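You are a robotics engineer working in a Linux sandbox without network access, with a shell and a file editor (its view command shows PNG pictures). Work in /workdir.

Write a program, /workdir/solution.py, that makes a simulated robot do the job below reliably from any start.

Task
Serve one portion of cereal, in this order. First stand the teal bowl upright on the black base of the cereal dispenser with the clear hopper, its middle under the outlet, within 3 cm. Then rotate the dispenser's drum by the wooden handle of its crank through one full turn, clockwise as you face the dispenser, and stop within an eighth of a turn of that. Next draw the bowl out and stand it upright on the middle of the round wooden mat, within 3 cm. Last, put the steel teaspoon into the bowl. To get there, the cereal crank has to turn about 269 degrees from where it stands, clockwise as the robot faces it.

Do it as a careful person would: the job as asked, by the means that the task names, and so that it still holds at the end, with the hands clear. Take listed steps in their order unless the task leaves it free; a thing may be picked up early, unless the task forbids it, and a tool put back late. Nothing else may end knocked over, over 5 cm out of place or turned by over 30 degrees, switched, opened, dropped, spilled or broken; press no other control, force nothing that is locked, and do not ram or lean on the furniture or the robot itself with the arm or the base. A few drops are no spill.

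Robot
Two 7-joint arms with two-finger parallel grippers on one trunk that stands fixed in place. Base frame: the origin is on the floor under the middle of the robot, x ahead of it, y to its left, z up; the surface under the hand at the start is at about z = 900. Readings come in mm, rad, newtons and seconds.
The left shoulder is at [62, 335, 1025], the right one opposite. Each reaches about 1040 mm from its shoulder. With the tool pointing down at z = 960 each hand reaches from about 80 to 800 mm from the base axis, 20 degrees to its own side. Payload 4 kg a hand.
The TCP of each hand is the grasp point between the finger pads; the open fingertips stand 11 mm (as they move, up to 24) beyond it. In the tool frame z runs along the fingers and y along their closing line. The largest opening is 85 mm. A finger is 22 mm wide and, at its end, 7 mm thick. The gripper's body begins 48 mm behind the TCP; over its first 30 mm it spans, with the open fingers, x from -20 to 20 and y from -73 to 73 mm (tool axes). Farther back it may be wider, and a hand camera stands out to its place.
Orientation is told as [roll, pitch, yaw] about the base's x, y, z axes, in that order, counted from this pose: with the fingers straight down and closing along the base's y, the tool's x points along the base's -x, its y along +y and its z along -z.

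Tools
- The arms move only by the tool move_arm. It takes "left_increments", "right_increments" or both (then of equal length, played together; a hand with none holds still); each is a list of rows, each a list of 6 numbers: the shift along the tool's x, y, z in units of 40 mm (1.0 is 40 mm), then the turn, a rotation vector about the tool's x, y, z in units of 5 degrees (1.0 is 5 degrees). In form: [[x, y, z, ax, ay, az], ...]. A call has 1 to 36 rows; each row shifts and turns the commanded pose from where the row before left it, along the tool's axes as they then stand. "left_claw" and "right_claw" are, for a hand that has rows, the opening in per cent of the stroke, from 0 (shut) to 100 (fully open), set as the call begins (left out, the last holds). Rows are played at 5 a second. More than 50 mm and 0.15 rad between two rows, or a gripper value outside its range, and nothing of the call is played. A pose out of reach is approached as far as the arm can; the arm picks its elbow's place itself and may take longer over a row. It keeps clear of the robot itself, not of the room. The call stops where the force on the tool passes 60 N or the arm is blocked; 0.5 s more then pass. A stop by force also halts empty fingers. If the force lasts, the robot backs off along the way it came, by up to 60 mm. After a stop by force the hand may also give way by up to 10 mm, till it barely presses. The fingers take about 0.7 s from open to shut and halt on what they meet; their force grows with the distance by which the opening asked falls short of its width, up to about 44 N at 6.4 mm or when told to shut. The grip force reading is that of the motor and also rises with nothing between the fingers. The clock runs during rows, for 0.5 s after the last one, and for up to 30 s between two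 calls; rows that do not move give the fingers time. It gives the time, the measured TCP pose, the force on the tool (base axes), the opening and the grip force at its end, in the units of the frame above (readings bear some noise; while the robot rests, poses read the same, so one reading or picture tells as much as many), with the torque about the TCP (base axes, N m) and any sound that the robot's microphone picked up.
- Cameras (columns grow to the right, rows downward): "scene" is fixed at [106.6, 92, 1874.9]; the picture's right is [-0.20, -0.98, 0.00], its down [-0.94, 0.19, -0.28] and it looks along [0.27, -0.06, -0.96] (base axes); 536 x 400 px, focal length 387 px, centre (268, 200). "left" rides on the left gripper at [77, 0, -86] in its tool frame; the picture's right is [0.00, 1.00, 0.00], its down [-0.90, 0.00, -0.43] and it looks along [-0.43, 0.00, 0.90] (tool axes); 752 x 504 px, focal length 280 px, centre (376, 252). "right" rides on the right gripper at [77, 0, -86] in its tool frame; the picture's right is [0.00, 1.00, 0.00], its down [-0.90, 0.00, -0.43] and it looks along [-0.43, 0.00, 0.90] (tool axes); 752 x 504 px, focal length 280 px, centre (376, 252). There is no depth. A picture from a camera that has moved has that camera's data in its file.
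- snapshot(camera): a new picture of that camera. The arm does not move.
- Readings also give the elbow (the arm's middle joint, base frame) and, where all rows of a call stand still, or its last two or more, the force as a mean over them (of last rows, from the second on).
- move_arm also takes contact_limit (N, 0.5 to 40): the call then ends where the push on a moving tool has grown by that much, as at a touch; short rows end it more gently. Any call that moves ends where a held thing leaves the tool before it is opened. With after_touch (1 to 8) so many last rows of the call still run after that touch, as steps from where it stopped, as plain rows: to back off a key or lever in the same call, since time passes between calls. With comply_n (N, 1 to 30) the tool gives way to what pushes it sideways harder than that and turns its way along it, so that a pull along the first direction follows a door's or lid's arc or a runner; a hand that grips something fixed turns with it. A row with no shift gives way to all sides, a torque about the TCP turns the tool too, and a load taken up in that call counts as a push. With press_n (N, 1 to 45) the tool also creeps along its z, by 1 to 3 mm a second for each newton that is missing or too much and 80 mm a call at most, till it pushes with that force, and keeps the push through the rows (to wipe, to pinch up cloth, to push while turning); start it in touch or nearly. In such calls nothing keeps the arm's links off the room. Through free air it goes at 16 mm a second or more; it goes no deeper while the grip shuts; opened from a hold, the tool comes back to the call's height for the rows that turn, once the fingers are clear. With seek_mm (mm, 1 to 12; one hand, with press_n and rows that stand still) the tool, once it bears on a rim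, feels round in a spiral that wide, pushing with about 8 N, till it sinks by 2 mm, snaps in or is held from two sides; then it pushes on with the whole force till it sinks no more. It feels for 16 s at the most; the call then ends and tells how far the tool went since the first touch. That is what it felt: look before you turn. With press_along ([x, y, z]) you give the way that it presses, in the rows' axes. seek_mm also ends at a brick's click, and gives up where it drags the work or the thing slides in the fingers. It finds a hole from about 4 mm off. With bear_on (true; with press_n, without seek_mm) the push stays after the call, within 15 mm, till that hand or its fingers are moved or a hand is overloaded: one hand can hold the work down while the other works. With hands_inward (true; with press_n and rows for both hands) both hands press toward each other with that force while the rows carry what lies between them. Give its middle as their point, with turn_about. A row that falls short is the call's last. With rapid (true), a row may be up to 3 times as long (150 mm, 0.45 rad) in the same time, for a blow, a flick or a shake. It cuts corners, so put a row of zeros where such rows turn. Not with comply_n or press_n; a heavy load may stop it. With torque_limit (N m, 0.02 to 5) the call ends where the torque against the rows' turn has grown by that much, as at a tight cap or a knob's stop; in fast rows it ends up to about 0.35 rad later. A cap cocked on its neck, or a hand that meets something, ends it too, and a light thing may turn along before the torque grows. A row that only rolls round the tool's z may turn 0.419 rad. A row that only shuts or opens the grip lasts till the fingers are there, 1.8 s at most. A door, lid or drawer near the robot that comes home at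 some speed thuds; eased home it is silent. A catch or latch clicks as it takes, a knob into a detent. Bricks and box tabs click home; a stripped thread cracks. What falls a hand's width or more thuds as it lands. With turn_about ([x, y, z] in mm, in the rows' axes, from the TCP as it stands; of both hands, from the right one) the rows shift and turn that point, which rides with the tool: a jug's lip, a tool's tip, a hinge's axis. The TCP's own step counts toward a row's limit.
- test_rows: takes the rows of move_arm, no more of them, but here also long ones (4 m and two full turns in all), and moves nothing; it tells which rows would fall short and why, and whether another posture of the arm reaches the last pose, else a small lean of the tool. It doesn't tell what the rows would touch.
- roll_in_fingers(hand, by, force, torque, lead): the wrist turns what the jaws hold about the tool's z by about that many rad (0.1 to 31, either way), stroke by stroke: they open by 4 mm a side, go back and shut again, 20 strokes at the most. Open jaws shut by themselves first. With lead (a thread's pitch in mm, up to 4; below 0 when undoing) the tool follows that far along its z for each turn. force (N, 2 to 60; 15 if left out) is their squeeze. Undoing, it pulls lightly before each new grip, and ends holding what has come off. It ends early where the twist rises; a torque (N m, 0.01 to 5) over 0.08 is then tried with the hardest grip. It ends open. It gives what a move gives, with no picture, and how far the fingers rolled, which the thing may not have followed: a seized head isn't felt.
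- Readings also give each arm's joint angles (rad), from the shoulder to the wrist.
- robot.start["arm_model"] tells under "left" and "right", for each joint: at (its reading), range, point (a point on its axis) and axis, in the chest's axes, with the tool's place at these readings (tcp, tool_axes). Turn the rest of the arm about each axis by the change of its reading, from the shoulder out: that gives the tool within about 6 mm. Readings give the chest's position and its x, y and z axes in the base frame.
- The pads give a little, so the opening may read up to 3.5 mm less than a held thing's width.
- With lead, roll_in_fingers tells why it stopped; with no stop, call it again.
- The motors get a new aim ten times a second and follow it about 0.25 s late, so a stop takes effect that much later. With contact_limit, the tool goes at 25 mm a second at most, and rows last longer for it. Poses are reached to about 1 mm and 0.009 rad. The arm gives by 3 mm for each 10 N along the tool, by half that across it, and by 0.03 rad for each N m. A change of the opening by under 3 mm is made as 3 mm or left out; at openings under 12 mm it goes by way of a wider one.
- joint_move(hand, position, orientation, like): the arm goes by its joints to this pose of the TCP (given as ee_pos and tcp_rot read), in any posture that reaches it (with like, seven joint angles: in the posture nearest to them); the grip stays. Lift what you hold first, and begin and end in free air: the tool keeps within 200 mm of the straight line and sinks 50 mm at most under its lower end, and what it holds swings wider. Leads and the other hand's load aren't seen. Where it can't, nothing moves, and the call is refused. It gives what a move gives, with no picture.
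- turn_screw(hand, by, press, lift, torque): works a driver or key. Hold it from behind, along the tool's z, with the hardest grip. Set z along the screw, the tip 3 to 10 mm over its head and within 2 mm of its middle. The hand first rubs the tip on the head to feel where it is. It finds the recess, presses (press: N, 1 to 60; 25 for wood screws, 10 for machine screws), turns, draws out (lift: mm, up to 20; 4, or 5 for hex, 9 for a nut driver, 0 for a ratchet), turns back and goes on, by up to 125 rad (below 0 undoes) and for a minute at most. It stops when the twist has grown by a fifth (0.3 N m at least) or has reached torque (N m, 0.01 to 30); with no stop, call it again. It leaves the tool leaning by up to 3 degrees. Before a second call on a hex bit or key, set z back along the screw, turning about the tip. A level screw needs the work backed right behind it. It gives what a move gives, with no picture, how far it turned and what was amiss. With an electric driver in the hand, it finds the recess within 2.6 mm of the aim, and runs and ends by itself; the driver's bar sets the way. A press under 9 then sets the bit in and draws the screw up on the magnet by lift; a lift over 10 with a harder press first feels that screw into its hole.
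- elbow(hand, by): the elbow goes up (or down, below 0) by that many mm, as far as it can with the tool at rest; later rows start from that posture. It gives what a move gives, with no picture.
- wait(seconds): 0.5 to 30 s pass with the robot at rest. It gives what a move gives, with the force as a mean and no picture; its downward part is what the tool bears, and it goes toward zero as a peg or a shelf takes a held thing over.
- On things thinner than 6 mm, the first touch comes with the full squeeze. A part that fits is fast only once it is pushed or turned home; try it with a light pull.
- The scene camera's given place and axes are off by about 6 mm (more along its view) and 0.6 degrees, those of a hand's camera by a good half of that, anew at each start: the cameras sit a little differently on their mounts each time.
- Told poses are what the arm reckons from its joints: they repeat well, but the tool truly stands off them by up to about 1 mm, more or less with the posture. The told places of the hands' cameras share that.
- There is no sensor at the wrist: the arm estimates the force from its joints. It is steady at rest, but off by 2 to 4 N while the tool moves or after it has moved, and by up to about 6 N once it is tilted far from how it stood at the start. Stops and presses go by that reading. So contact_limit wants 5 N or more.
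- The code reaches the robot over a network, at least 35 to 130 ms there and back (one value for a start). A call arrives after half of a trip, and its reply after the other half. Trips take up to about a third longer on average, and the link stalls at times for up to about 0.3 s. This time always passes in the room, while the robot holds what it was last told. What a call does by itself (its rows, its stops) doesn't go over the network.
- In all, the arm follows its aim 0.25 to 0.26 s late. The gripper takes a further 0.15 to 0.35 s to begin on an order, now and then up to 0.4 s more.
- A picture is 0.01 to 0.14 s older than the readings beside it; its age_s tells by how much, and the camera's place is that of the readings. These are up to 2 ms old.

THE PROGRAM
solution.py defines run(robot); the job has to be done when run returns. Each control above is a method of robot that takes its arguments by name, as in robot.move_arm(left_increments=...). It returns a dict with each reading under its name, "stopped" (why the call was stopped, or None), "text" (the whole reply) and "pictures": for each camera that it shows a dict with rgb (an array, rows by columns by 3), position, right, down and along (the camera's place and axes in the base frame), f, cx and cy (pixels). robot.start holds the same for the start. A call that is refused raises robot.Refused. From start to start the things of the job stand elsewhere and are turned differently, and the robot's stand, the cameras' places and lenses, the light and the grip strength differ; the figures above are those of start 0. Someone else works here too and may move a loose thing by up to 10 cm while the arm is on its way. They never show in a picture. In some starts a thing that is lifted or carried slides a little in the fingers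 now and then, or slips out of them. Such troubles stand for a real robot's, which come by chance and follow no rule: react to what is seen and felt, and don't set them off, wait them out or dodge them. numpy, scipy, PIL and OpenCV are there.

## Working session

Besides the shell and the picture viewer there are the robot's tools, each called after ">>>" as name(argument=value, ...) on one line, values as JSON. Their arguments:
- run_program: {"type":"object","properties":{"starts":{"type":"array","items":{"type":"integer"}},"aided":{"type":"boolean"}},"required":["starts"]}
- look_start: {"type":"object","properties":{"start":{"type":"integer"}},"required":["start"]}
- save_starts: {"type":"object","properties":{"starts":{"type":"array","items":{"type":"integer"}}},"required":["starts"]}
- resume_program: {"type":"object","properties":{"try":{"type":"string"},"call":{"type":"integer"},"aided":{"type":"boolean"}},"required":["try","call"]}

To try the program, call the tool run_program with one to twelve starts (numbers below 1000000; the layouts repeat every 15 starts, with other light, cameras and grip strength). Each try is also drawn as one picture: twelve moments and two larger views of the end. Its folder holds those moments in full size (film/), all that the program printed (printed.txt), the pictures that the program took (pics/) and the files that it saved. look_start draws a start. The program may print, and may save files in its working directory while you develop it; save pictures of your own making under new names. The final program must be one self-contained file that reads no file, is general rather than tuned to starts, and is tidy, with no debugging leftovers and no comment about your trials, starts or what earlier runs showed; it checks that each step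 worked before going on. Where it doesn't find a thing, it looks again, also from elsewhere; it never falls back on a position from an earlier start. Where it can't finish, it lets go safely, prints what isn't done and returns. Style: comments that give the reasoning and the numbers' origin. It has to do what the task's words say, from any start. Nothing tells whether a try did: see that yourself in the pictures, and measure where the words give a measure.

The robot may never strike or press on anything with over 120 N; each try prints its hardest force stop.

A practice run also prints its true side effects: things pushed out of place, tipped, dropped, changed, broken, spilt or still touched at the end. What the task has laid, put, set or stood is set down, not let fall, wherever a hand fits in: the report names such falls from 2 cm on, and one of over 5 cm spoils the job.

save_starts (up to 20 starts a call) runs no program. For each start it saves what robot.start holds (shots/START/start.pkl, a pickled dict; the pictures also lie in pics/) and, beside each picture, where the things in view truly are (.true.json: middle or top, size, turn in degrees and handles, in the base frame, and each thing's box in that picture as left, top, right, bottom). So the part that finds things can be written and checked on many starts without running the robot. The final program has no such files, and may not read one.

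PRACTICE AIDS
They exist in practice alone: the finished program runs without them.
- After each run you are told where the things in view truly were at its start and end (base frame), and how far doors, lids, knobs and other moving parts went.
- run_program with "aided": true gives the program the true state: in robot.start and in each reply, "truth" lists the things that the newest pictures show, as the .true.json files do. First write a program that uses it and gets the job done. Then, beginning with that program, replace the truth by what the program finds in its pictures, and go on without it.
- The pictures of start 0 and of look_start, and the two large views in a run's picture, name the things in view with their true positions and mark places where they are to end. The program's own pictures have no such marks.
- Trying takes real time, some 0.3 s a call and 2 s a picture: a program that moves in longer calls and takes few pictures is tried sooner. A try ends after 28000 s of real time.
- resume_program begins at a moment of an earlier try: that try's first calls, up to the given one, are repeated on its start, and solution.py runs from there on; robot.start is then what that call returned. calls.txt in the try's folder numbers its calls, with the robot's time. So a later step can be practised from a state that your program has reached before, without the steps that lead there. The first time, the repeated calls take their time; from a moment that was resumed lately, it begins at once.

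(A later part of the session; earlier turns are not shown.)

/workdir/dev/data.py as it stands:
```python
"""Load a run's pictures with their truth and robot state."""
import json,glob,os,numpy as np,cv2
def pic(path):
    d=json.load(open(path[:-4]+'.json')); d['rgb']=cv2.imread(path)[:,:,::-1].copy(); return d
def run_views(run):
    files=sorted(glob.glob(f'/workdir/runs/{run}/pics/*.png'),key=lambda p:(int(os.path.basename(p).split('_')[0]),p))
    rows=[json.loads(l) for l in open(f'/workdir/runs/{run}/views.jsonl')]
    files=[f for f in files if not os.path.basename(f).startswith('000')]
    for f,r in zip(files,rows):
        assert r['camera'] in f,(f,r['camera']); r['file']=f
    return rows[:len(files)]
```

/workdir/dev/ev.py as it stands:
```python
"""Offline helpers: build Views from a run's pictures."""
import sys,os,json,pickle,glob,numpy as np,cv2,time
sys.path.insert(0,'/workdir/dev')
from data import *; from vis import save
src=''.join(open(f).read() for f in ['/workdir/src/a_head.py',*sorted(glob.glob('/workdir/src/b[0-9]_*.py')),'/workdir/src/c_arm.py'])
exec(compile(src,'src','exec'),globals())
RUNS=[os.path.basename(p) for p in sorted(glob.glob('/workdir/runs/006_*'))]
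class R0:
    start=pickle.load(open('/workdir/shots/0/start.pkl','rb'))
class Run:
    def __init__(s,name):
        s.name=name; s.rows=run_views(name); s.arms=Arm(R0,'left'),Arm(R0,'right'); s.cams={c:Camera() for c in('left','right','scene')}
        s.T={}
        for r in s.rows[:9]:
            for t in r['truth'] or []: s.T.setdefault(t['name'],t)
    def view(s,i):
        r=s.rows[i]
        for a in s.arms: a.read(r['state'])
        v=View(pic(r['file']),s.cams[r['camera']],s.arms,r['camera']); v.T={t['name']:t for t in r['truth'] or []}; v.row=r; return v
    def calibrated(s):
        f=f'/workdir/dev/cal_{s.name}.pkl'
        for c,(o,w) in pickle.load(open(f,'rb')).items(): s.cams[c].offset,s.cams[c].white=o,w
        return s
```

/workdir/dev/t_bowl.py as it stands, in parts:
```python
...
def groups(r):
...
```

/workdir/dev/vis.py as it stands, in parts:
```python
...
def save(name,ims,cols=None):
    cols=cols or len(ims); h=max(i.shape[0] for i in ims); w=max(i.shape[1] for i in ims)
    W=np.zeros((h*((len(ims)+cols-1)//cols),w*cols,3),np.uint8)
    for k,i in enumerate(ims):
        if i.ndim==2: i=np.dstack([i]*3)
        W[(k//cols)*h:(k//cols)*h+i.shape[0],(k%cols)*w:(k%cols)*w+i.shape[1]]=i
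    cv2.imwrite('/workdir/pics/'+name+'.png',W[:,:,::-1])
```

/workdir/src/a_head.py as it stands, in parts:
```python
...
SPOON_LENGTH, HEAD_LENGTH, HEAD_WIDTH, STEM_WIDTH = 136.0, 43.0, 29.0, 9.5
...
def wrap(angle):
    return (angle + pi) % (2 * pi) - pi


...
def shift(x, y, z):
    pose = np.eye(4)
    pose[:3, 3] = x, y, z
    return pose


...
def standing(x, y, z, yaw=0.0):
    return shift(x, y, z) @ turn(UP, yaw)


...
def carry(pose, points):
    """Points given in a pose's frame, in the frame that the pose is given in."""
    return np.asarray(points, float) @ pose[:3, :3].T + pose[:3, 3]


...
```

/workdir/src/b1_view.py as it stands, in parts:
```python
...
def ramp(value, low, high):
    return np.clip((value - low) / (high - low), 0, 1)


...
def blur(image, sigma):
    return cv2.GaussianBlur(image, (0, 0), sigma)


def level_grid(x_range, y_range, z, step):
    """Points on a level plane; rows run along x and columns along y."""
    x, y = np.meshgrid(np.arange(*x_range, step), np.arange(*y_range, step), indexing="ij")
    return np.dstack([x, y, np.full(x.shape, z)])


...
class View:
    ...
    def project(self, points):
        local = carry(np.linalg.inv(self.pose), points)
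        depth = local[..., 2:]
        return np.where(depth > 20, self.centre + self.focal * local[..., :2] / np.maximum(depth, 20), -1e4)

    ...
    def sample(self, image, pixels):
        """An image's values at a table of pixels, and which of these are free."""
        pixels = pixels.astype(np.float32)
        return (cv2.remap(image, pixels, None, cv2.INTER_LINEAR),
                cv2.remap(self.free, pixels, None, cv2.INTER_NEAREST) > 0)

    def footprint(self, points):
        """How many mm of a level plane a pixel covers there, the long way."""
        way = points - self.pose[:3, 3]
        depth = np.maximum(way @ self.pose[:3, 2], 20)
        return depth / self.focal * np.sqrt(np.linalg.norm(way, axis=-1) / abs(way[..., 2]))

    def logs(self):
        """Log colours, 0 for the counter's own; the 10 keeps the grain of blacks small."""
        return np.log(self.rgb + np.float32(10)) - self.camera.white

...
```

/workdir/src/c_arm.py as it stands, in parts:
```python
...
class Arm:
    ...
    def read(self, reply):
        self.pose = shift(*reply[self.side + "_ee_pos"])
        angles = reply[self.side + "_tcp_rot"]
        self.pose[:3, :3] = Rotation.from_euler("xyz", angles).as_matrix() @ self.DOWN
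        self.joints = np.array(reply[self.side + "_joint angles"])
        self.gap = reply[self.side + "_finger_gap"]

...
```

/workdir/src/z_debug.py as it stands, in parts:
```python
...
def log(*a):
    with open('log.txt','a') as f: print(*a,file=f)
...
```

View /workdir/pics/m.png

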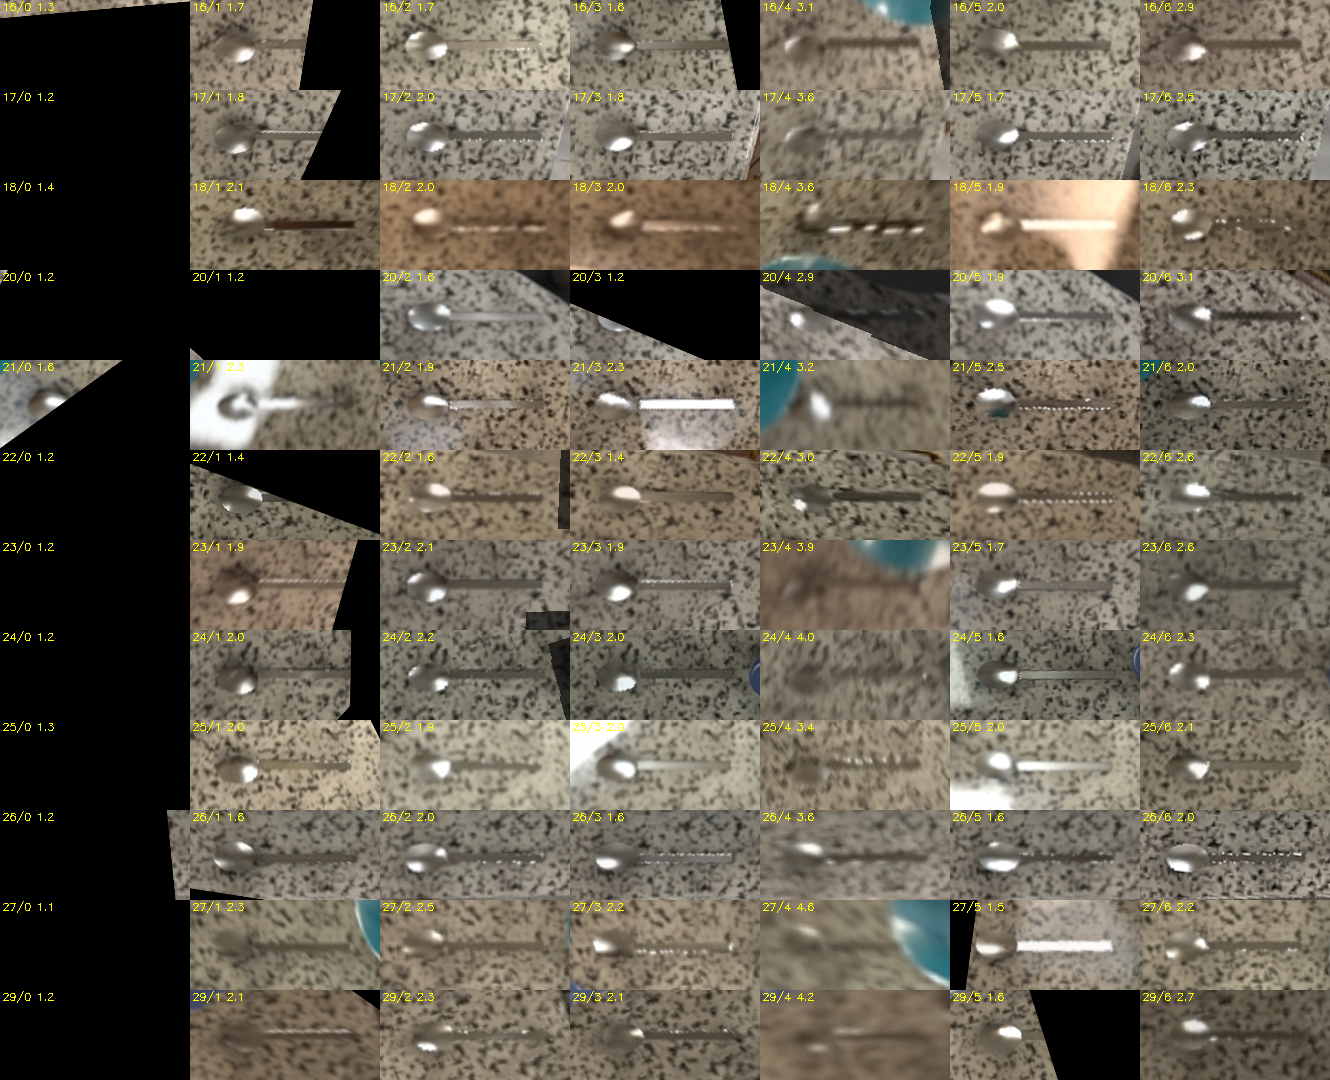

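```bash
cd /workdir/dev && cat > t_spoon.py <<'E'
from ev import *
from t_bowl import groups
np.set_printoptions(suppress=True,precision=2,linewidth=200)
def maps(views,grid,step):
    G,Wt,B=[],[],[]; shine=0
    for v in views:
        g,free=v.sample(v.logs().mean(2),v.project(grid)); g=blur(g,0.6)
        w=(cv2.erode(free.astype(np.uint8),np.ones((5,5),np.uint8))/np.maximum(v.footprint(grid),1.5)**2).astype(np.float32)
        s=blur(g,2.5/step); k=cv2.getStructuringElement(cv2.MORPH_ELLIPSE,(int(34/step)|1,)*2)
        shine=shine+w*ramp(cv2.morphologyEx(s,cv2.MORPH_TOPHAT,k),0.2,0.6)*ramp(s,0.05,0.3)
        b=blur(g,1.5/step)-blur(g,5/step); b=b/np.sqrt(blur(b*b,5/step)+0.02**2)
        G.append(g); Wt.append(w); B.append(b)
    tot=sum(Wt)+1e-3
    pairs=sum(w*b for w,b in zip(Wt,B))**2-sum((w*b)**2 for w,b in zip(Wt,B))
    gran=pairs/(sum(Wt)**2-sum(w*w for w in Wt)+1e-3)
    return G,[w/tot for w in Wt],shine/tot,gran
def terms(M,yaw,step):
    G,Wt,shine,gran=M; n=shine.shape[0]
    A=cv2.getRotationMatrix2D(((n-1)/2,)*2,-math.degrees(yaw),1)
    rot=lambda im: cv2.warpAffine(im,A,(n,n))
    def win(im,x0,x1,y0,y1):
        return np.roll(cv2.blur(im,(int((y1-y0)/step)|1,int((x1-x0)/step)|1)),(-round(((x0+x1)/2-68)/step),-round((y0+y1)/2/step)),(0,1))
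    rough=con=0
    for g,w in zip(G,Wt):
        g,w=rot(g),rot(w); a=cv2.blur(g,(1,int(25/step)|1))
        rough=rough+w*np.minimum(abs(g-a),.25)
        c=cv2.blur(a,(int(5/step)|1,1)); k=round(10/step); l,r=c-np.roll(c,k,1),c-np.roll(c,-k,1)
        con=con+w*np.minimum(np.maximum(np.minimum(l,r),np.minimum(-l,-r)),.3)
    shine,gran=rot(shine),rot(gran)
    fl=np.minimum(win(rough,48,134,8,20),win(rough,48,134,-20,-8)); e=.01
    gs=np.minimum(win(gran,48,134,9,25),win(gran,48,134,-25,-9)); gh=np.minimum(np.minimum(win(gran,0,43,18,30),win(gran,0,43,-30,-18)),win(gran,-18,-4,-20,20))
    return np.array([np.log((fl+e)/(win(rough,52,130,-2.5,2.5)+e)),win(con,50,132,-.1,.1),win(shine,5,39,-11,11),gs,gh,win(gran,9,35,-8,8),win(gran,52,130,-2.5,2.5),fl]),A
W=np.array([1,5,3,1,1,-.5,-.5,0])
def search(views,centre,reach,step,yaws,W=W):
    grid=level_grid((centre[0]-reach,centre[0]+reach),(centre[1]-reach,centre[1]+reach),903,step)
    M=maps(views,grid,step); out=[]
    for yaw in yaws:
        T,A=terms(M,yaw,step); s=np.tensordot(W,T,1).astype(np.float32); Ai=cv2.invertAffineTransform(A)
        pk=(s==cv2.dilate(s,np.ones((15,15)))); idx=np.argwhere(pk); idx=idx[np.argsort(-s[pk])[:12]]
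        for i,j in idx:
            c,r=Ai@[j,i,1]; out.append((s[i,j],grid[0,0,0]+r*step,grid[0,0,1]+c*step,yaw,*T[:,i,j]))
    return M,np.array(out)
if __name__=='__main__':
  ims=[]; D=[]
  for n in (sys.argv[1:] or RUNS):
    r=Run(n).calibrated(); G=[('rest',[4,5,6])]
    G+=[('end',ids) for w,ids in groups(r) if w=='spoon_into_bowl' and len(ids)==3][:1]
    for w,ids in G:
        V=[r.view(i) for i in ids]; t=V[-1].T.get('teaspoon') or r.T['teaspoon']; step=2.
        S=standing(*t['centre'][:2],903,radians(t['yaw']+180))@shift(-6,0,0); t0=time.time()
        M,C=search(V,(520,-50),560,step,np.radians(range(0,360,5)))
        d=np.hypot(*(C[:,1:3]-S[:2,3]).T); good=(d<15)&(abs(wrap(C[:,3]-radians(t['yaw']+180)))<.15); bad=d>70
        D.append((n,w,C,good,bad)); o=[]
        for m in (good,bad):
            c=C[np.where(m,C[:,0],-9).argmax()]; o.append((c[0],carry(np.linalg.inv(S),[*c[1:3],903])[:2].round(),np.degrees(wrap(c[3]-radians(t['yaw']+180))).round(),c[4:]))
        print(n[-2:],w,good.any()*1,'%.2f'%o[0][0],*o[0][1:],'| %.2f'%o[1][0],o[1][1],o[1][3],'%.0fs'%(time.time()-t0))
        if w=='rest' and len(ims)<6: ims.append(np.clip(np.dstack([M[2]*255,blur(M[3],3)*255,M[2]*0]),0,255).astype(np.uint8)[::-1,::-1])
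  save('m',ims,3); pickle.dump(D,open('sp.pkl','wb'))
E
python t_spoon.py
```

```text
16 rest 1 3.08 [0. 1.] -1.0 [0.95 0.26 0.24 0.37 0.33 0.14 1.05 0.09] | 2.97 [-610. -562.] [ 1.   -0.01  0.7   0.   -0.06  0.    0.    0.03] 2s
16 end 1 3.56 [0. 1.] -1.0 [1.19 0.26 0.31 0.58 0.32 0.3  1.2  0.09] | 2.26 [101. 187.] [ 1.13  0.08  0.04  0.37  0.2   0.05 -0.15  0.05] 2s
17 rest 1 3.08 [1. 1.] -1.0 [1.   0.21 0.21 0.52 0.43 0.03 1.07 0.1 ] | 3.32 [-189.  270.] [ 0.88  0.19  0.49  0.    0.   -0.01  0.    0.15] 2s
17 end 1 3.38 [1. 1.] -1.0 [ 1.06  0.21  0.23  0.67  0.47 -0.06  1.15  0.1 ] | 3.14 [-189.  270.] [0.9  0.19 0.47 0.   0.   0.14 0.04 0.14] 2s
18 rest 1 2.01 [-2. -1.] 0.0 [-0.11  0.15  0.28  0.09  0.16 -0.25 -0.33  0.04] | 2.83 [ 229. -285.] [ 0.56  0.25  0.23  0.    0.03 -0.6   0.    0.04] 2s
18 end 1 2.32 [ 0. -1.] 0.0 [ 0.22  0.13  0.28  0.11  0.23 -0.42 -0.16  0.04] | 2.61 [ -74. -226.] [ 1.29  0.05  0.06  0.23  0.19 -0.51 -0.43  0.08] 2s
20 rest 1 2.84 [-1. -1.] 2.0 [0.67 0.25 0.29 0.49 0.26 0.02 1.33 0.07] | 3.27 [-469.  -87.] [ 0.52  0.25  0.3   0.09  0.31 -0.45  0.04  0.04] 2s
20 end 1 2.74 [-1. -1.] 2.0 [0.77 0.24 0.24 0.5  0.31 0.15 1.36 0.07] | 3.32 [-491. -101.] [ 0.44  0.24  0.38  0.05  0.23 -0.49 -0.08  0.04] 2s
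21 rest 1 2.75 [ 6. -0.] -1.0 [1.02 0.1  0.29 0.35 0.21 0.07 0.37 0.09] | 2.16 [ 402. -432.] [ 2.09  0.    0.   -0.04  0.11 -0.01 -0.    0.07] 2s
21 end 1 2.58 [ 2. -0.] -1.0 [0.97 0.1  0.27 0.33 0.27 0.25 0.38 0.09] | 2.36 [130. 294.] [ 0.93 -0.    0.49 -0.03  0.    0.    0.01  0.04] 2s
22 rest 1 2.73 [-5. -0.] 1.0 [0.59 0.21 0.31 0.37 0.36 0.14 1.06 0.08] | 2.84 [-361.  701.] [ 2.09  0.    0.24 -0.02  0.01 -0.11  0.    0.07] 2s
23 rest 1 2.94 [-2.  1.] 1.0 [0.92 0.07 0.3  0.49 0.44 0.16 0.18 0.06] | 3.30 [-479.  165.] [ 0.94  0.02  0.76  0.   -0.    0.    0.    0.02] 2s
23 end 1 2.88 [0. 1.] 1.0 [0.79 0.07 0.33 0.51 0.44 0.28 0.14 0.06] | 3.76 [-107. -686.] [ 0.85  0.28  0.46  0.    0.06 -0.11 -0.01  0.04] 2s
24 rest 1 3.85 [-3. -1.] 1.0 [ 1.19  0.15  0.25  0.47  0.22 -0.18 -0.75  0.08] | 2.98 [-696. -151.] [ 1.8   0.    0.46 -0.03 -0.02  0.31  0.    0.05] 2s
24 end 1 4.04 [-3. -1.] 1.0 [ 1.26  0.16  0.25  0.53  0.22 -0.2  -0.81  0.08] | 2.81 [-696. -151.] [ 1.8   0.    0.4  -0.03 -0.02  0.27  0.    0.05] 2s
25 rest 1 3.33 [1. 0.] -1.0 [ 0.96  0.16  0.28  0.36  0.2   0.   -0.37  0.07] | 3.01 [-439. -443.] [ 0.71  0.21  0.46 -0.04 -0.09  0.15 -0.14  0.11] 2s
25 end 1 3.44 [3. 0.] -1.0 [ 0.95  0.14  0.28  0.47  0.26 -0.03 -0.36  0.07] | 3.28 [-439. -443.] [ 0.74  0.22  0.54  0.   -0.12  0.2  -0.12  0.1 ] 2s
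26 rest 1 3.00 [0. 2.] -1.0 [0.5  0.27 0.34 0.49 0.32 0.4  0.97 0.08] | 2.95 [ 695. -209.] [2.51 0.   0.08 0.08 0.17 0.13 0.01 0.12] 2s
27 rest 1 3.73 [-1.  1.] -2.0 [ 0.61  0.26  0.25  0.15  0.34 -0.17 -0.99  0.04] | 3.72 [732.   6.] [1.03 0.09 0.77 0.   0.   0.07 0.08 0.06] 2s
29 rest 1 2.82 [ 7. -2.] 3.0 [ 0.78  0.18  0.34  0.22  0.24 -0.16  0.86  0.06] | 2.43 [-305. -425.] [0.79 0.01 0.54 0.   0.   0.   0.   0.02] 2s
```

```bash
cd /workdir/dev && python - <<'E'
s=open('t_spoon.py').read()
s=s.replace("b=blur(g,1.5/step)-blur(g,5/step); b=b/np.sqrt(blur(b*b,5/step)+0.02**2)","b=blur(g,2/step)-blur(g,5/step); b=b/np.sqrt(blur(b*b,4/step)+0.01**2)")
s=s.replace("s=np.tensordot(W,T,1).astype(np.float32)","s=score(T).astype(np.float32)")
s=s.replace("def search","""def score(T):
    stem=np.maximum(np.minimum(T[0],1.5),0)+5*np.maximum(T[1],0)
    return stem*(0.03+np.minimum(T[2],.3))/.33*ramp((T[3]+T[4])/2,0,.35)*ramp(np.minimum(T[3],T[4]),-.1,.1)
def search""")
open('t_spoon.py','w').write(s)
E
python t_spoon.py
```

```text
16 rest 1 1.91 [-0. -1.] -1.0 [0.99 0.26 0.25 0.41 0.28 0.14 1.15 0.08] | 0.59 [  89. -429.] [0.62 0.03 0.24 0.49 0.19 0.61 0.5  0.07] 2s
16 end 1 2.49 [0. 1.] -1.0 [1.19 0.26 0.31 0.62 0.33 0.32 1.21 0.09] | 0.66 [-78.  35.] [0.53 0.03 0.29 0.38 0.32 0.19 0.21 0.07] 2s
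17 rest 1 1.49 [3. 1.] -1.0 [0.93 0.21 0.22 0.56 0.49 0.01 1.18 0.1 ] | 0.90 [  88. -371.] [-0.48  0.2   0.28  0.42  0.27  0.45  0.75  0.06] 2s
17 end 1 1.68 [5. 1.] -1.0 [ 0.94  0.2   0.25  0.68  0.4  -0.11  1.26  0.1 ] | 1.00 [  13. -143.] [0.58 0.09 0.28 0.49 0.5  0.48 0.53 0.11] 2s
18 rest 1 0.33 [-10.  -1.] 0.0 [-0.28  0.15  0.26  0.13  0.22 -0.17 -0.37  0.04] | 0.96 [-415.  469.] [0.54 0.08 0.3  0.21 0.49 0.43 0.48 0.08] 2s
18 end 1 0.43 [-12.  -1.] 0.0 [-0.25  0.14  0.24  0.19  0.32 -0.23 -0.35  0.04] | 0.59 [-181.   92.] [0.65 0.08 0.16 0.46 0.48 0.54 0.59 0.09] 1s
20 rest 1 1.87 [ 1. -1.] 2.0 [0.65 0.25 0.3  0.52 0.31 0.06 1.3  0.08] | 1.06 [-469.  -87.] [ 0.52  0.25  0.3   0.11  0.32 -0.44  0.03  0.04] 2s
20 end 1 1.65 [ 1. -1.] 2.0 [0.75 0.24 0.25 0.53 0.32 0.19 1.33 0.07] | 1.01 [136. 132.] [1.55 0.06 0.16 0.27 0.41 0.07 0.16 0.09] 2s
21 rest 1 1.33 [ 8. -1.] -1.0 [1.02 0.1  0.29 0.41 0.23 0.07 0.38 0.09] | 0.62 [  23. -108.] [0.55 0.01 0.3  0.5  0.33 0.44 0.27 0.1 ] 2s
21 end 1 1.26 [ 2. -0.] -1.0 [0.97 0.1  0.27 0.38 0.27 0.25 0.43 0.09] | 0.79 [-70. -42.] [0.56 0.07 0.31 0.37 0.26 0.07 0.38 0.08] 2s
22 rest 1 1.70 [-1.  0.] 1.0 [0.63 0.21 0.33 0.41 0.33 0.22 1.08 0.08] | 0.99 [-435. -118.] [0.36 0.13 0.34 0.25 0.49 0.54 0.57 0.09] 1s
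23 rest 1 1.29 [ 0. -1.] 1.0 [0.89 0.08 0.3  0.48 0.39 0.21 0.26 0.06] | 0.52 [140.  49.] [0.71 0.09 0.12 0.55 0.13 0.61 0.67 0.08] 2s
23 end 1 1.24 [ 0. -1.] 1.0 [0.84 0.08 0.3  0.49 0.39 0.3  0.18 0.06] | 0.62 [104. -15.] [0.57 0.06 0.21 0.7  0.51 0.66 0.46 0.1 ] 2s
24 rest 1 1.86 [ 3. -1.] 1.0 [ 1.18  0.14  0.3   0.49  0.22  0.06 -0.72  0.08] | 0.81 [ -49. -441.] [0.53 0.07 0.27 0.48 0.44 0.56 0.49 0.11] 1s
24 end 1 1.97 [ 1. -1.] 1.0 [ 1.29  0.15  0.29  0.55  0.19 -0.05 -0.8   0.08] | 0.84 [  -0. -236.] [0.55 0.09 0.25 0.51 0.48 0.6  0.55 0.1 ] 2s
25 rest 1 1.49 [3. 0.] -1.0 [ 0.9   0.15  0.29  0.39  0.25 -0.04 -0.42  0.07] | 0.75 [-291. -344.] [ 0.43  0.1   0.24  0.2   0.48  0.11 -0.04  0.04] 2s
25 end 1 1.59 [3. 0.] -1.0 [ 0.95  0.14  0.28  0.48  0.29 -0.05 -0.44  0.07] | 0.69 [  26. -139.] [0.6  0.09 0.19 0.55 0.65 0.71 0.58 0.09] 1s
26 rest 1 1.84 [-2.  2.] -1.0 [0.52 0.26 0.33 0.53 0.41 0.43 1.05 0.08] | 0.85 [543.  -0.] [0.7  0.1  0.2  0.72 0.14 0.57 0.7  0.1 ] 2s
27 rest 1 1.29 [-3.  1.] -2.0 [ 0.55  0.26  0.26  0.15  0.41 -0.2  -0.99  0.04] | 0.55 [536. 190.] [0.43 0.08 0.19 0.53 0.17 0.59 0.58 0.08] 2s
29 rest 1 1.38 [ 5. -2.] 3.0 [ 0.81  0.18  0.32  0.29  0.27 -0.12  0.83  0.06] | 0.38 [-60.  42.] [ 0.42  0.01  0.3   0.44  0.14 -0.25  0.46  0.08] 2s
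```

```bash
cd /workdir/dev && cat > t_crop.py <<'E'
from ev import *
from t_bowl import groups
ims=[]
for n in RUNS:
    r=Run(n).calibrated()
    ids=[i[0] for w,i in groups(r) if w=='spoon_into_bowl' and len(i)==1][:3]
    for i in ids:
        v=r.view(i); t=v.T.get('teaspoon')
        if not t: continue
        S=standing(*t['centre'][:2],903,radians(t['yaw']+180))@shift(-74,0,0)
        g=carry(S,level_grid((-40,40),(-25,165),0,0.8)[...,[1,0,2]])
        a,f=v.sample(v.rgb,v.project(g)); a=a.copy(); a[~f]//=2
        cv2.putText(a,'%s/%d %.1f'%(n[-2:],i,v.footprint(S[:3,3])),(2,10),0,.35,(255,255,0)); ims.append(a)
save('m',ims,6)
E
python t_crop.py
```

```text
(no output)
```

View /workdir/pics/m.png

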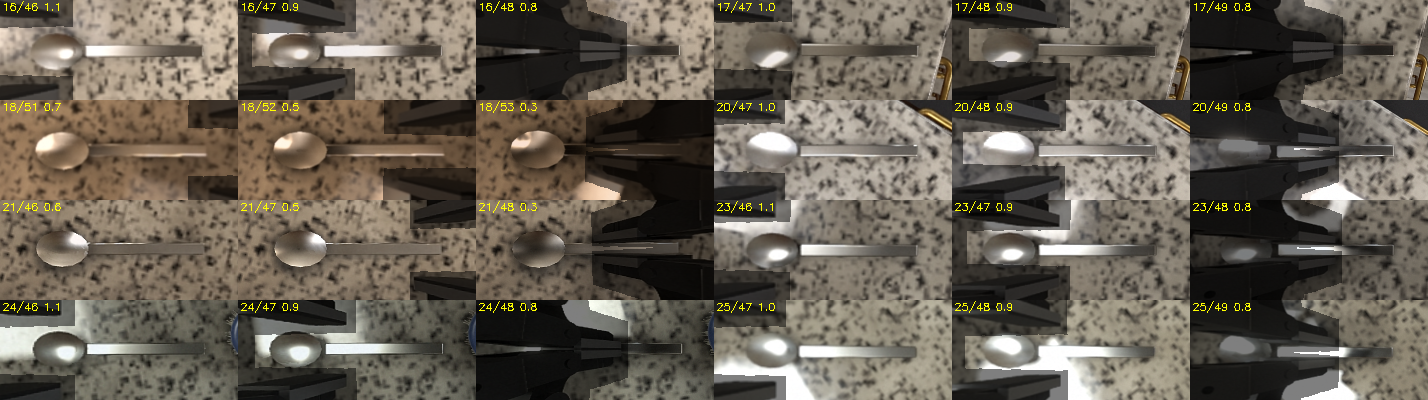

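```bash
cd /workdir && cat > src/b3_spoon.py <<'E'
def spoon_evidence(greys, weights, step):
    """For maps whose rows run along a spoon, how well one fits with its middle at each point.

    The steel mirrors the room, so it may be of any brightness; but it is free of the counter's dark
    speckles, and its handle is a stripe that is lighter or darker than both sides.
    """
    def mean(image, x0, x1, y0, y1):
        size = int((y1 - y0) / step) | 1, int((x1 - x0) / step) | 1
        middle = np.array([x0 + x1 - SPOON_LENGTH, y0 + y1]) / 2 / step
        return np.roll(cv2.blur(image, size), -middle.round().astype(int), (0, 1))

    def smoother(inner, *outer):
        return np.log((np.min([mean(speckles, *area) for area in outer], 0) + 0.01) / (mean(speckles, *inner) + 0.01))

    speckles = stripe = 0
    for grey, weight in zip(greys, weights):
        dips = cv2.morphologyEx(grey, cv2.MORPH_BLACKHAT, np.ones((int(13 / step) | 1, 1), np.uint8))
        speckles = speckles + weight * np.minimum(dips, 0.25)
        even = cv2.blur(grey, (int(5 / step) | 1, int(15 / step) | 1))
        sides = [even - np.roll(even, round(side / step), 1) for side in (-8, 8)]
        stripe = stripe + weight * np.clip(np.maximum(np.minimum(*sides), -np.maximum(*sides)), -0.05, 0.25)
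    stem = HEAD_LENGTH, SPOON_LENGTH
    return np.array([smoother((*stem, -3, 3), (*stem, 7, 17), (*stem, -17, -7)), mean(stripe, *stem, 0, 0),
                     smoother((4, 39, -9, 9), (-14, 0, -20, 20), (46, 60, 7, 22), (46, 60, -22, -7))]), mean
E
cd dev && cat > t_spoon.py <<'E'
from ev import *
from t_bowl import groups
np.set_printoptions(suppress=True,precision=2,linewidth=200)
def maps(views,grid,step):
    G,Wt,B=[],[],[]; shine=0
    for v in views:
        g,free=v.sample(v.logs().mean(2),v.project(grid)); g=blur(g,1/step)
        w=(cv2.erode(free.astype(np.uint8),np.ones((5,5),np.uint8))/np.maximum(v.footprint(grid),1.5)**2).astype(np.float32)
        s=blur(g,2.5/step); k=np.ones((int(26/step)|1,)*2,np.uint8)
        shine=shine+w*np.minimum(cv2.blur(ramp(cv2.morphologyEx(s,cv2.MORPH_TOPHAT,k),0.2,0.5),k.shape)/.2,1)
        b=blur(g,2/step)-blur(g,5/step); b=b/np.sqrt(blur(b*b,4/step)+0.01**2)
        G.append(g); Wt.append(w); B.append(b)
    tot=sum(Wt)+1e-3
    pairs=sum(w*b for w,b in zip(Wt,B))**2-sum((w*b)**2 for w,b in zip(Wt,B))
    gran=pairs/(sum(Wt)**2-sum(w*w for w in Wt)+1e-3)
    return G,[w/tot for w in Wt],shine/tot,gran
def terms(M,yaw,step):
    G,Wt,shine,gran=M; n=shine.shape[0]
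    A=cv2.getRotationMatrix2D(((n-1)/2,)*2,-math.degrees(yaw),1)
    rot=lambda im: cv2.warpAffine(im,A,(n,n))
    T,win=spoon_evidence(map(rot,G),map(rot,Wt),step)
    shine,gran=rot(shine),rot(gran)
    gs=np.minimum(win(gran,0,136,14,30),win(gran,0,136,-30,-14))
    return np.array([*T,win(shine,15,28,-5,5),gs]),A
def score(T):
    return (np.clip(T[0],0,1.5)+6*np.maximum(T[1],0)+.5*np.clip(T[2],0,1.5))*(0.1+T[3])*ramp(T[4],0,.25)
def near(T): return T[0]+6*T[1]+.5*T[2]
def search(views,centre,reach,step,yaws,score=score,lim=1e9):
    grid=level_grid((centre[0]-reach,centre[0]+reach),(centre[1]-reach,centre[1]+reach),904,step)
    M=maps(views,grid,step); out=[]; off=np.hypot(grid[...,0]-centre[0],grid[...,1]-centre[1])>lim
    for yaw in yaws:
        T,A=terms(M,yaw,step); s=score(T).astype(np.float32); s[off]=-9; Ai=cv2.invertAffineTransform(A)
        pk=(s==cv2.dilate(s,np.ones((15,15)))); idx=np.argwhere(pk); idx=idx[np.argsort(-s[pk])[:12]]
        for i,j in idx:
            c,r=Ai@[j,i,1]; out.append((s[i,j],grid[0,0,0]+r*step,grid[0,0,1]+c*step,yaw,*T[:,i,j]))
    return M,np.array(out)
def rep(c,S): return '%.2f'%c[0],carry(np.linalg.inv(S),[*c[1:3],903])[:2].round(),np.degrees(wrap(c[3]-math.atan2(*S[1::-1,0]))).round(),c[4:]
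if __name__=='__main__':
  for n in RUNS:
    r=Run(n).calibrated(); G=[('rest',[4,5,6])]
    G+=[('end',ids) for w,ids in groups(r) if w=='spoon_into_bowl' and len(ids)==3][:1]
    if sys.argv[1]=='near': G=[('near',i) for w,i in groups(r) if w=='spoon_into_bowl' and len(i)==1][:2]
    for w,ids in G:
        V=[r.view(i) for i in ids]; t=V[-1].T.get('teaspoon') or r.T['teaspoon']
        S=standing(*t['centre'][:2],903,radians(t['yaw']+180))@shift(-6,0,0); t0=time.time()
        if w=='near':
            o=[]
            for dx,dy in ((5,-4),(10,45),(10,-45),(-70,0),(70,0)):
                M,C=search(V,carry(S,[dx,dy,0]),120,1.,radians(t['yaw']+180)+np.radians(range(-12,13,2)),near,20); o.append(C[C[:,0].argmax()])
            print(n[-2:],*rep(o[0],S),'|',np.array(o)[1:,0]); continue
        M,C=search(V,(520,-50),560,2.,np.radians(range(0,360,5)))
        d=np.hypot(*(C[:,1:3]-S[:2,3]).T); good=(d<15)&(abs(wrap(C[:,3]-radians(t['yaw']+180)))<.15); bad=d>70
        print(n[-2:],w,*rep(C[np.where(good,C[:,0],-9).argmax()],S),'|',*rep(C[np.where(bad,C[:,0],-9).argmax()],S),'mid %.2f'%C[~good&~bad&(abs(wrap(C[:,3]-radians(t['yaw']+180)))>.3),0].max())
E
python t_spoon.py far; python t_spoon.py near
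```

```text
16 rest 1.19 [0. 1.] -1.0 [ 0.8   0.15 -0.49  0.8   0.19] | 1.10 [ 119. -509.] 99.0 [ 0.59  0.07 -0.1   0.98  0.29] mid 1.11
16 end 2.69 [6. 1.] -1.0 [1.15 0.19 0.34 1.   0.34] | 1.69 [   1. -428.] -86.0 [0.62 0.1  1.53 0.77 0.28] mid 1.32
17 rest 1.90 [5. 1.] -1.0 [ 1.07  0.15 -0.17  0.86  0.39] | 1.41 [  79. -380.] -81.0 [0.74 0.09 0.17 0.92 0.33] mid 1.12
17 end 2.17 [7. 1.] -1.0 [ 1.13  0.16 -0.21  0.95  0.54] | 1.24 [  79. -382.] -81.0 [0.67 0.09 0.14 0.86 0.32] mid 1.24
18 rest 0.31 [-4.  1.] 0.0 [ 0.08  0.11 -0.43  0.91  0.11] | 0.91 [-368.  395.] -60.0 [0.45 0.05 0.32 0.88 0.34] mid 0.60
18 end 0.62 [-4.  1.] 0.0 [ 0.16  0.11 -0.38  0.96  0.18] | 1.10 [-371.  396.] -60.0 [0.48 0.07 0.24 1.   0.33] mid 0.72
20 rest 2.39 [-3. -1.] 2.0 [0.71 0.21 0.7  0.93 0.36] | 1.64 [-516. -115.] -153.0 [0.35 0.2  0.88 0.84 0.22] mid 2.01
20 end 2.46 [-3. -1.] 2.0 [0.74 0.21 0.71 0.94 0.39] | 1.92 [145. 134.] 32.0 [1.66 0.03 1.01 0.82 0.24] mid 2.08
21 rest 1.76 [ 0. -0.] -1.0 [1.02 0.07 0.83 0.96 0.22] | 1.41 [198.  70.] 54.0 [ 0.7   0.12 -0.5   0.88  0.29] mid 0.98
21 end 1.52 [ 0. -0.] -1.0 [1.02 0.07 0.83 0.94 0.2 ] | 1.52 [200.  69.] 59.0 [ 0.67  0.12 -0.31  1.    0.3 ] mid 0.85
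22 rest 1.98 [-7. -0.] 1.0 [0.67 0.16 0.81 0.9  0.24] | 1.08 [-35.  76.] -164.0 [0.59 0.06 0.18 0.91 0.33] mid 1.00
23 rest 1.47 [10. -1.] 1.0 [1.04 0.04 0.46 0.88 0.37] | 1.08 [146.  72.] -124.0 [ 0.59  0.09 -1.05  0.84  0.28] mid 1.17
23 end 1.39 [ 8. -1.] 1.0 [0.91 0.04 0.52 0.88 0.38] | 1.19 [146.  72.] -124.0 [ 0.58  0.1  -1.27  0.9   0.37] mid 1.00
24 rest 2.05 [ 3. -1.] 1.0 [1.13 0.12 0.4  0.9  0.41] | 1.03 [ -43. -641.] -169.0 [0.53 0.06 0.16 0.99 0.44] mid 0.92
24 end 2.13 [ 3. -1.] 1.0 [1.21 0.13 0.3  0.9  0.5 ] | 1.11 [ -23. -226.] -94.0 [ 0.81  0.07 -0.37  0.81  0.35] mid 1.01
25 rest 2.05 [7. 0.] -1.0 [1.07 0.12 0.56 0.88 0.28] | 1.51 [-332. -388.] -131.0 [0.57 0.13 0.27 0.9  0.26] mid 0.65
25 end 1.94 [7. 0.] -1.0 [1.08 0.12 0.46 0.86 0.36] | 1.68 [-316. -370.] -131.0 [0.67 0.13 0.55 0.86 0.28] mid 0.79
26 rest 2.14 [2. 2.] -1.0 [0.14 0.2  1.26 0.98 0.38] | 1.17 [ 620. -129.] -51.0 [0.33 0.09 1.08 0.76 0.24] mid 0.98
27 rest 2.02 [-3.  1.] -2.0 [ 0.93  0.21 -0.28  0.82  0.36] | 1.15 [589. -64.] -167.0 [-0.28  0.18  0.47  0.99  0.2 ] mid 1.22
29 rest 1.52 [10.  0.] -2.0 [0.71 0.12 1.   0.92 0.19] | 1.13 [-62. -67.] -17.0 [0.84 0.06 0.46 0.71 0.24] mid 1.25Traceback (most recent call last):
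  File "/workdir/dev/t_spoon.py", line 49, in <module>
    M,C=search(V,carry(S,[dx,dy,0]),120,1.,radians(t['yaw']+180)+np.radians(range(-12,13,2)),near,20); o.append(C[C[:,0].argmax()])
        ~~~~~~^^^^^^^^^^^^^^^^^^^^^^^^^^^^^^^^^^^^^^^^^^^^^^^^^^^^^^^^^^^^^^^^^^^^^^^^^^^^^^^^^^^^^^^
  File "/workdir/dev/t_spoon.py", line 32, in search
    T,A=terms(M,yaw,step); s=score(T).astype(np.float32); s[off]=-9; Ai=cv2.invertAffineTransform(A)
                                                          ~^^^^^
IndexError: boolean index did not match indexed array along axis 1; size of axis is 241 but size of corresponding boolean axis is 240
```

```bash
cd /workdir/dev && python - <<'E'
s=open('t_spoon.py').read()
s=s.replace("""s=blur(g,2.5/step); k=np.ones((int(26/step)|1,)*2,np.uint8)
        shine=shine+w*np.minimum(cv2.blur(ramp(cv2.morphologyEx(s,cv2.MORPH_TOPHAT,k),0.2,0.5),k.shape)/.2,1)""",
"""D=lambda mm: cv2.getStructuringElement(cv2.MORPH_ELLIPSE,(int(mm/step)|1,)*2)
        s=blur(cv2.morphologyEx(g,cv2.MORPH_CLOSE,D(13)),2/step)
        shine=shine+w*ramp(cv2.dilate(cv2.morphologyEx(s,cv2.MORPH_TOPHAT,D(28)),D(26)),0.12,0.35)""")
s=s.replace("(centre[0]-reach,centre[0]+reach),(centre[1]-reach,centre[1]+reach),904,step)","(-reach,reach),(-reach,reach),904,step)+[centre[0],centre[1],0]")
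open('t_spoon.py','w').write(s)
E
python t_spoon.py far; python t_spoon.py near
```

```text
16 rest 1.29 [-2. -1.] -1.0 [ 0.8   0.17 -0.1   0.87  0.18] | 1.36 [101. 181.] 89.0 [0.93 0.09 0.55 0.8  0.22] mid 0.66
16 end 2.69 [6. 1.] -1.0 [1.15 0.19 0.34 1.   0.34] | 1.89 [   1. -428.] -86.0 [0.62 0.1  1.53 0.87 0.28] mid 1.02
17 rest 2.00 [-3.  1.] -1.0 [0.97 0.16 0.22 0.88 0.38] | 0.68 [-78.  38.] 129.0 [0.17 0.06 0.36 0.87 0.3 ] mid 0.92
17 end 2.18 [-3.  1.] -1.0 [1.06 0.17 0.28 0.89 0.53] | 1.06 [ 110. -446.] 104.0 [0.53 0.05 1.02 0.69 0.26] mid 1.06
18 rest 0.33 [-4.  1.] 0.0 [ 0.08  0.11 -0.43  0.96  0.11] | 0.83 [ -90. -178.] -75.0 [0.97 0.04 0.08 0.8  0.18] mid 0.67
18 end 0.72 [12.  1.] 0.0 [ 0.34  0.1  -0.71  0.99  0.18] | 0.99 [ -87. -192.] -70.0 [1.2  0.05 0.6  0.59 0.2 ] mid 0.76
20 rest 2.43 [-3. -1.] 2.0 [0.71 0.21 0.7  0.95 0.36] | 1.64 [-516. -115.] -153.0 [0.35 0.2  0.88 0.84 0.22] mid 1.32
20 end 2.44 [-3. -1.] 2.0 [0.74 0.21 0.71 0.93 0.39] | 2.20 [129. 126.] 32.0 [1.6  0.06 0.65 0.9  0.25] mid 1.40
21 rest 1.84 [-2. -0.] -1.0 [1.06 0.07 0.88 0.96 0.22] | 0.76 [249.  -9.] 159.0 [0.29 0.06 0.71 0.73 0.23] mid 0.80
21 end 1.63 [-2. -0.] -1.0 [1.06 0.07 0.91 0.96 0.2 ] | 0.90 [265. -64.] -171.0 [ 1.11 -0.04 -0.63  0.98  0.19] mid 0.82
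22 rest 2.14 [-7. -0.] 1.0 [0.67 0.16 0.81 0.97 0.24] | 0.93 [-82. -14.] -164.0 [0.4  0.03 0.7  0.91 0.25] mid 0.97
23 rest 1.47 [10. -1.] 1.0 [1.04 0.04 0.46 0.88 0.37] | 0.84 [-410.  -85.] 71.0 [0.59 0.04 0.29 0.75 0.29] mid 1.19
23 end 1.40 [ 8. -1.] 1.0 [0.91 0.04 0.52 0.89 0.38] | 1.20 [ 175. -523.] -79.0 [0.54 0.04 0.7  0.96 0.32] mid 1.02
24 rest 2.06 [ 3. -1.] 1.0 [1.13 0.12 0.4  0.9  0.41] | 1.44 [121.  50.] 81.0 [1.2  0.06 1.07 0.58 0.28] mid 1.42
24 end 2.14 [ 3. -1.] 1.0 [1.21 0.13 0.3  0.9  0.5 ] | 1.65 [120.  47.] 76.0 [1.5  0.04 0.86 0.66 0.26] mid 1.58
25 rest 2.05 [7. 0.] -1.0 [1.07 0.12 0.56 0.88 0.28] | 1.56 [-332. -388.] -131.0 [0.57 0.13 0.27 0.94 0.26] mid 0.73
25 end 1.94 [7. 0.] -1.0 [1.08 0.12 0.46 0.86 0.36] | 1.69 [-315. -368.] -131.0 [0.68 0.13 0.59 0.87 0.28] mid 0.89
26 rest 2.20 [4. 4.] -1.0 [0.39 0.17 1.18 0.99 0.37] | 1.06 [-89.   8.] 174.0 [0.23 0.02 1.17 1.   0.49] mid 1.00
27 rest 2.31 [1. 1.] -2.0 [ 0.92  0.21 -0.43  0.95  0.34] | 1.16 [589. -64.] -167.0 [-0.28  0.18  0.47  1.    0.2 ] mid 1.38
29 rest 1.63 [-1. -2.] 3.0 [0.77 0.16 0.39 0.92 0.2 ] | 1.30 [-62. -67.] -17.0 [0.84 0.06 0.46 0.84 0.24] mid 1.50
16 2.69 [ 8. -0.] 0.0 [ 1.75  0.19 -0.33  1.    0.  ] | [0.75 0.73 1.81 1.62]
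16 2.27 [8. 1.] 0.0 [ 1.35  0.22 -0.75  1.    0.  ] | [0.49 0.8  0.99 1.53]
17 2.51 [6. 0.] 0.0 [ 1.68  0.16 -0.28  1.    0.  ] | [1.1  0.65 0.54 1.56]
17 1.89 [ 3. -1.] 0.0 [ 1.41  0.13 -0.6   1.    0.  ] | [0.8  0.67 0.65 1.5 ]
18 2.82 [ 7. -0.] 0.0 [1.38 0.19 0.58 0.97 0.  ] | [0.56 0.51 0.6  1.65]
18 2.14 [ 7. -1.] 2.0 [0.58 0.22 0.5  0.99 0.  ] | [0.6  0.67 0.74 0.6 ]
20 2.49 [2. 0.] 0.0 [1.47 0.1  0.81 1.   0.  ] | [0.93 0.73 0.73 1.59]
20 2.19 [0. 2.] -2.0 [1.27 0.14 0.1  1.   0.  ] | [0.55 0.48 1.01 1.56]
21 1.78 [-1. -1.] 0.0 [1.28 0.03 0.61 1.   0.  ] | [1.03 0.82 1.11 1.12]
21 2.03 [-2. -1.] 0.0 [1.45 0.05 0.52 0.99 0.  ] | [0.64 0.93 1.33 0.75]
23 2.62 [2. 0.] 0.0 [1.64 0.16 0.05 1.   0.  ] | [0.95 1.17 0.8  1.22]
23 1.70 [ 1. -1.] 2.0 [ 1.11  0.18 -1.02  1.    0.  ] | [0.64 0.83 0.57 1.53]
24 2.51 [13. -3.] 2.0 [1.53 0.16 0.06 1.   0.  ] | [0.94 1.13 1.36 1.4 ]
24 1.38 [23. -4.] 4.0 [ 0.74  0.14 -0.46  0.88  0.  ] | [0.94 0.48 0.47 1.31]
25 2.40 [0. 2.] 0.0 [ 1.44  0.19 -0.32  1.    0.  ] | [0.64 0.89 1.25 1.04]
25 0.94 [-5.  8.] -8.0 [ 0.67  0.12 -0.89  0.27  0.  ] | [0.59 1.09 0.36 1.21]
```

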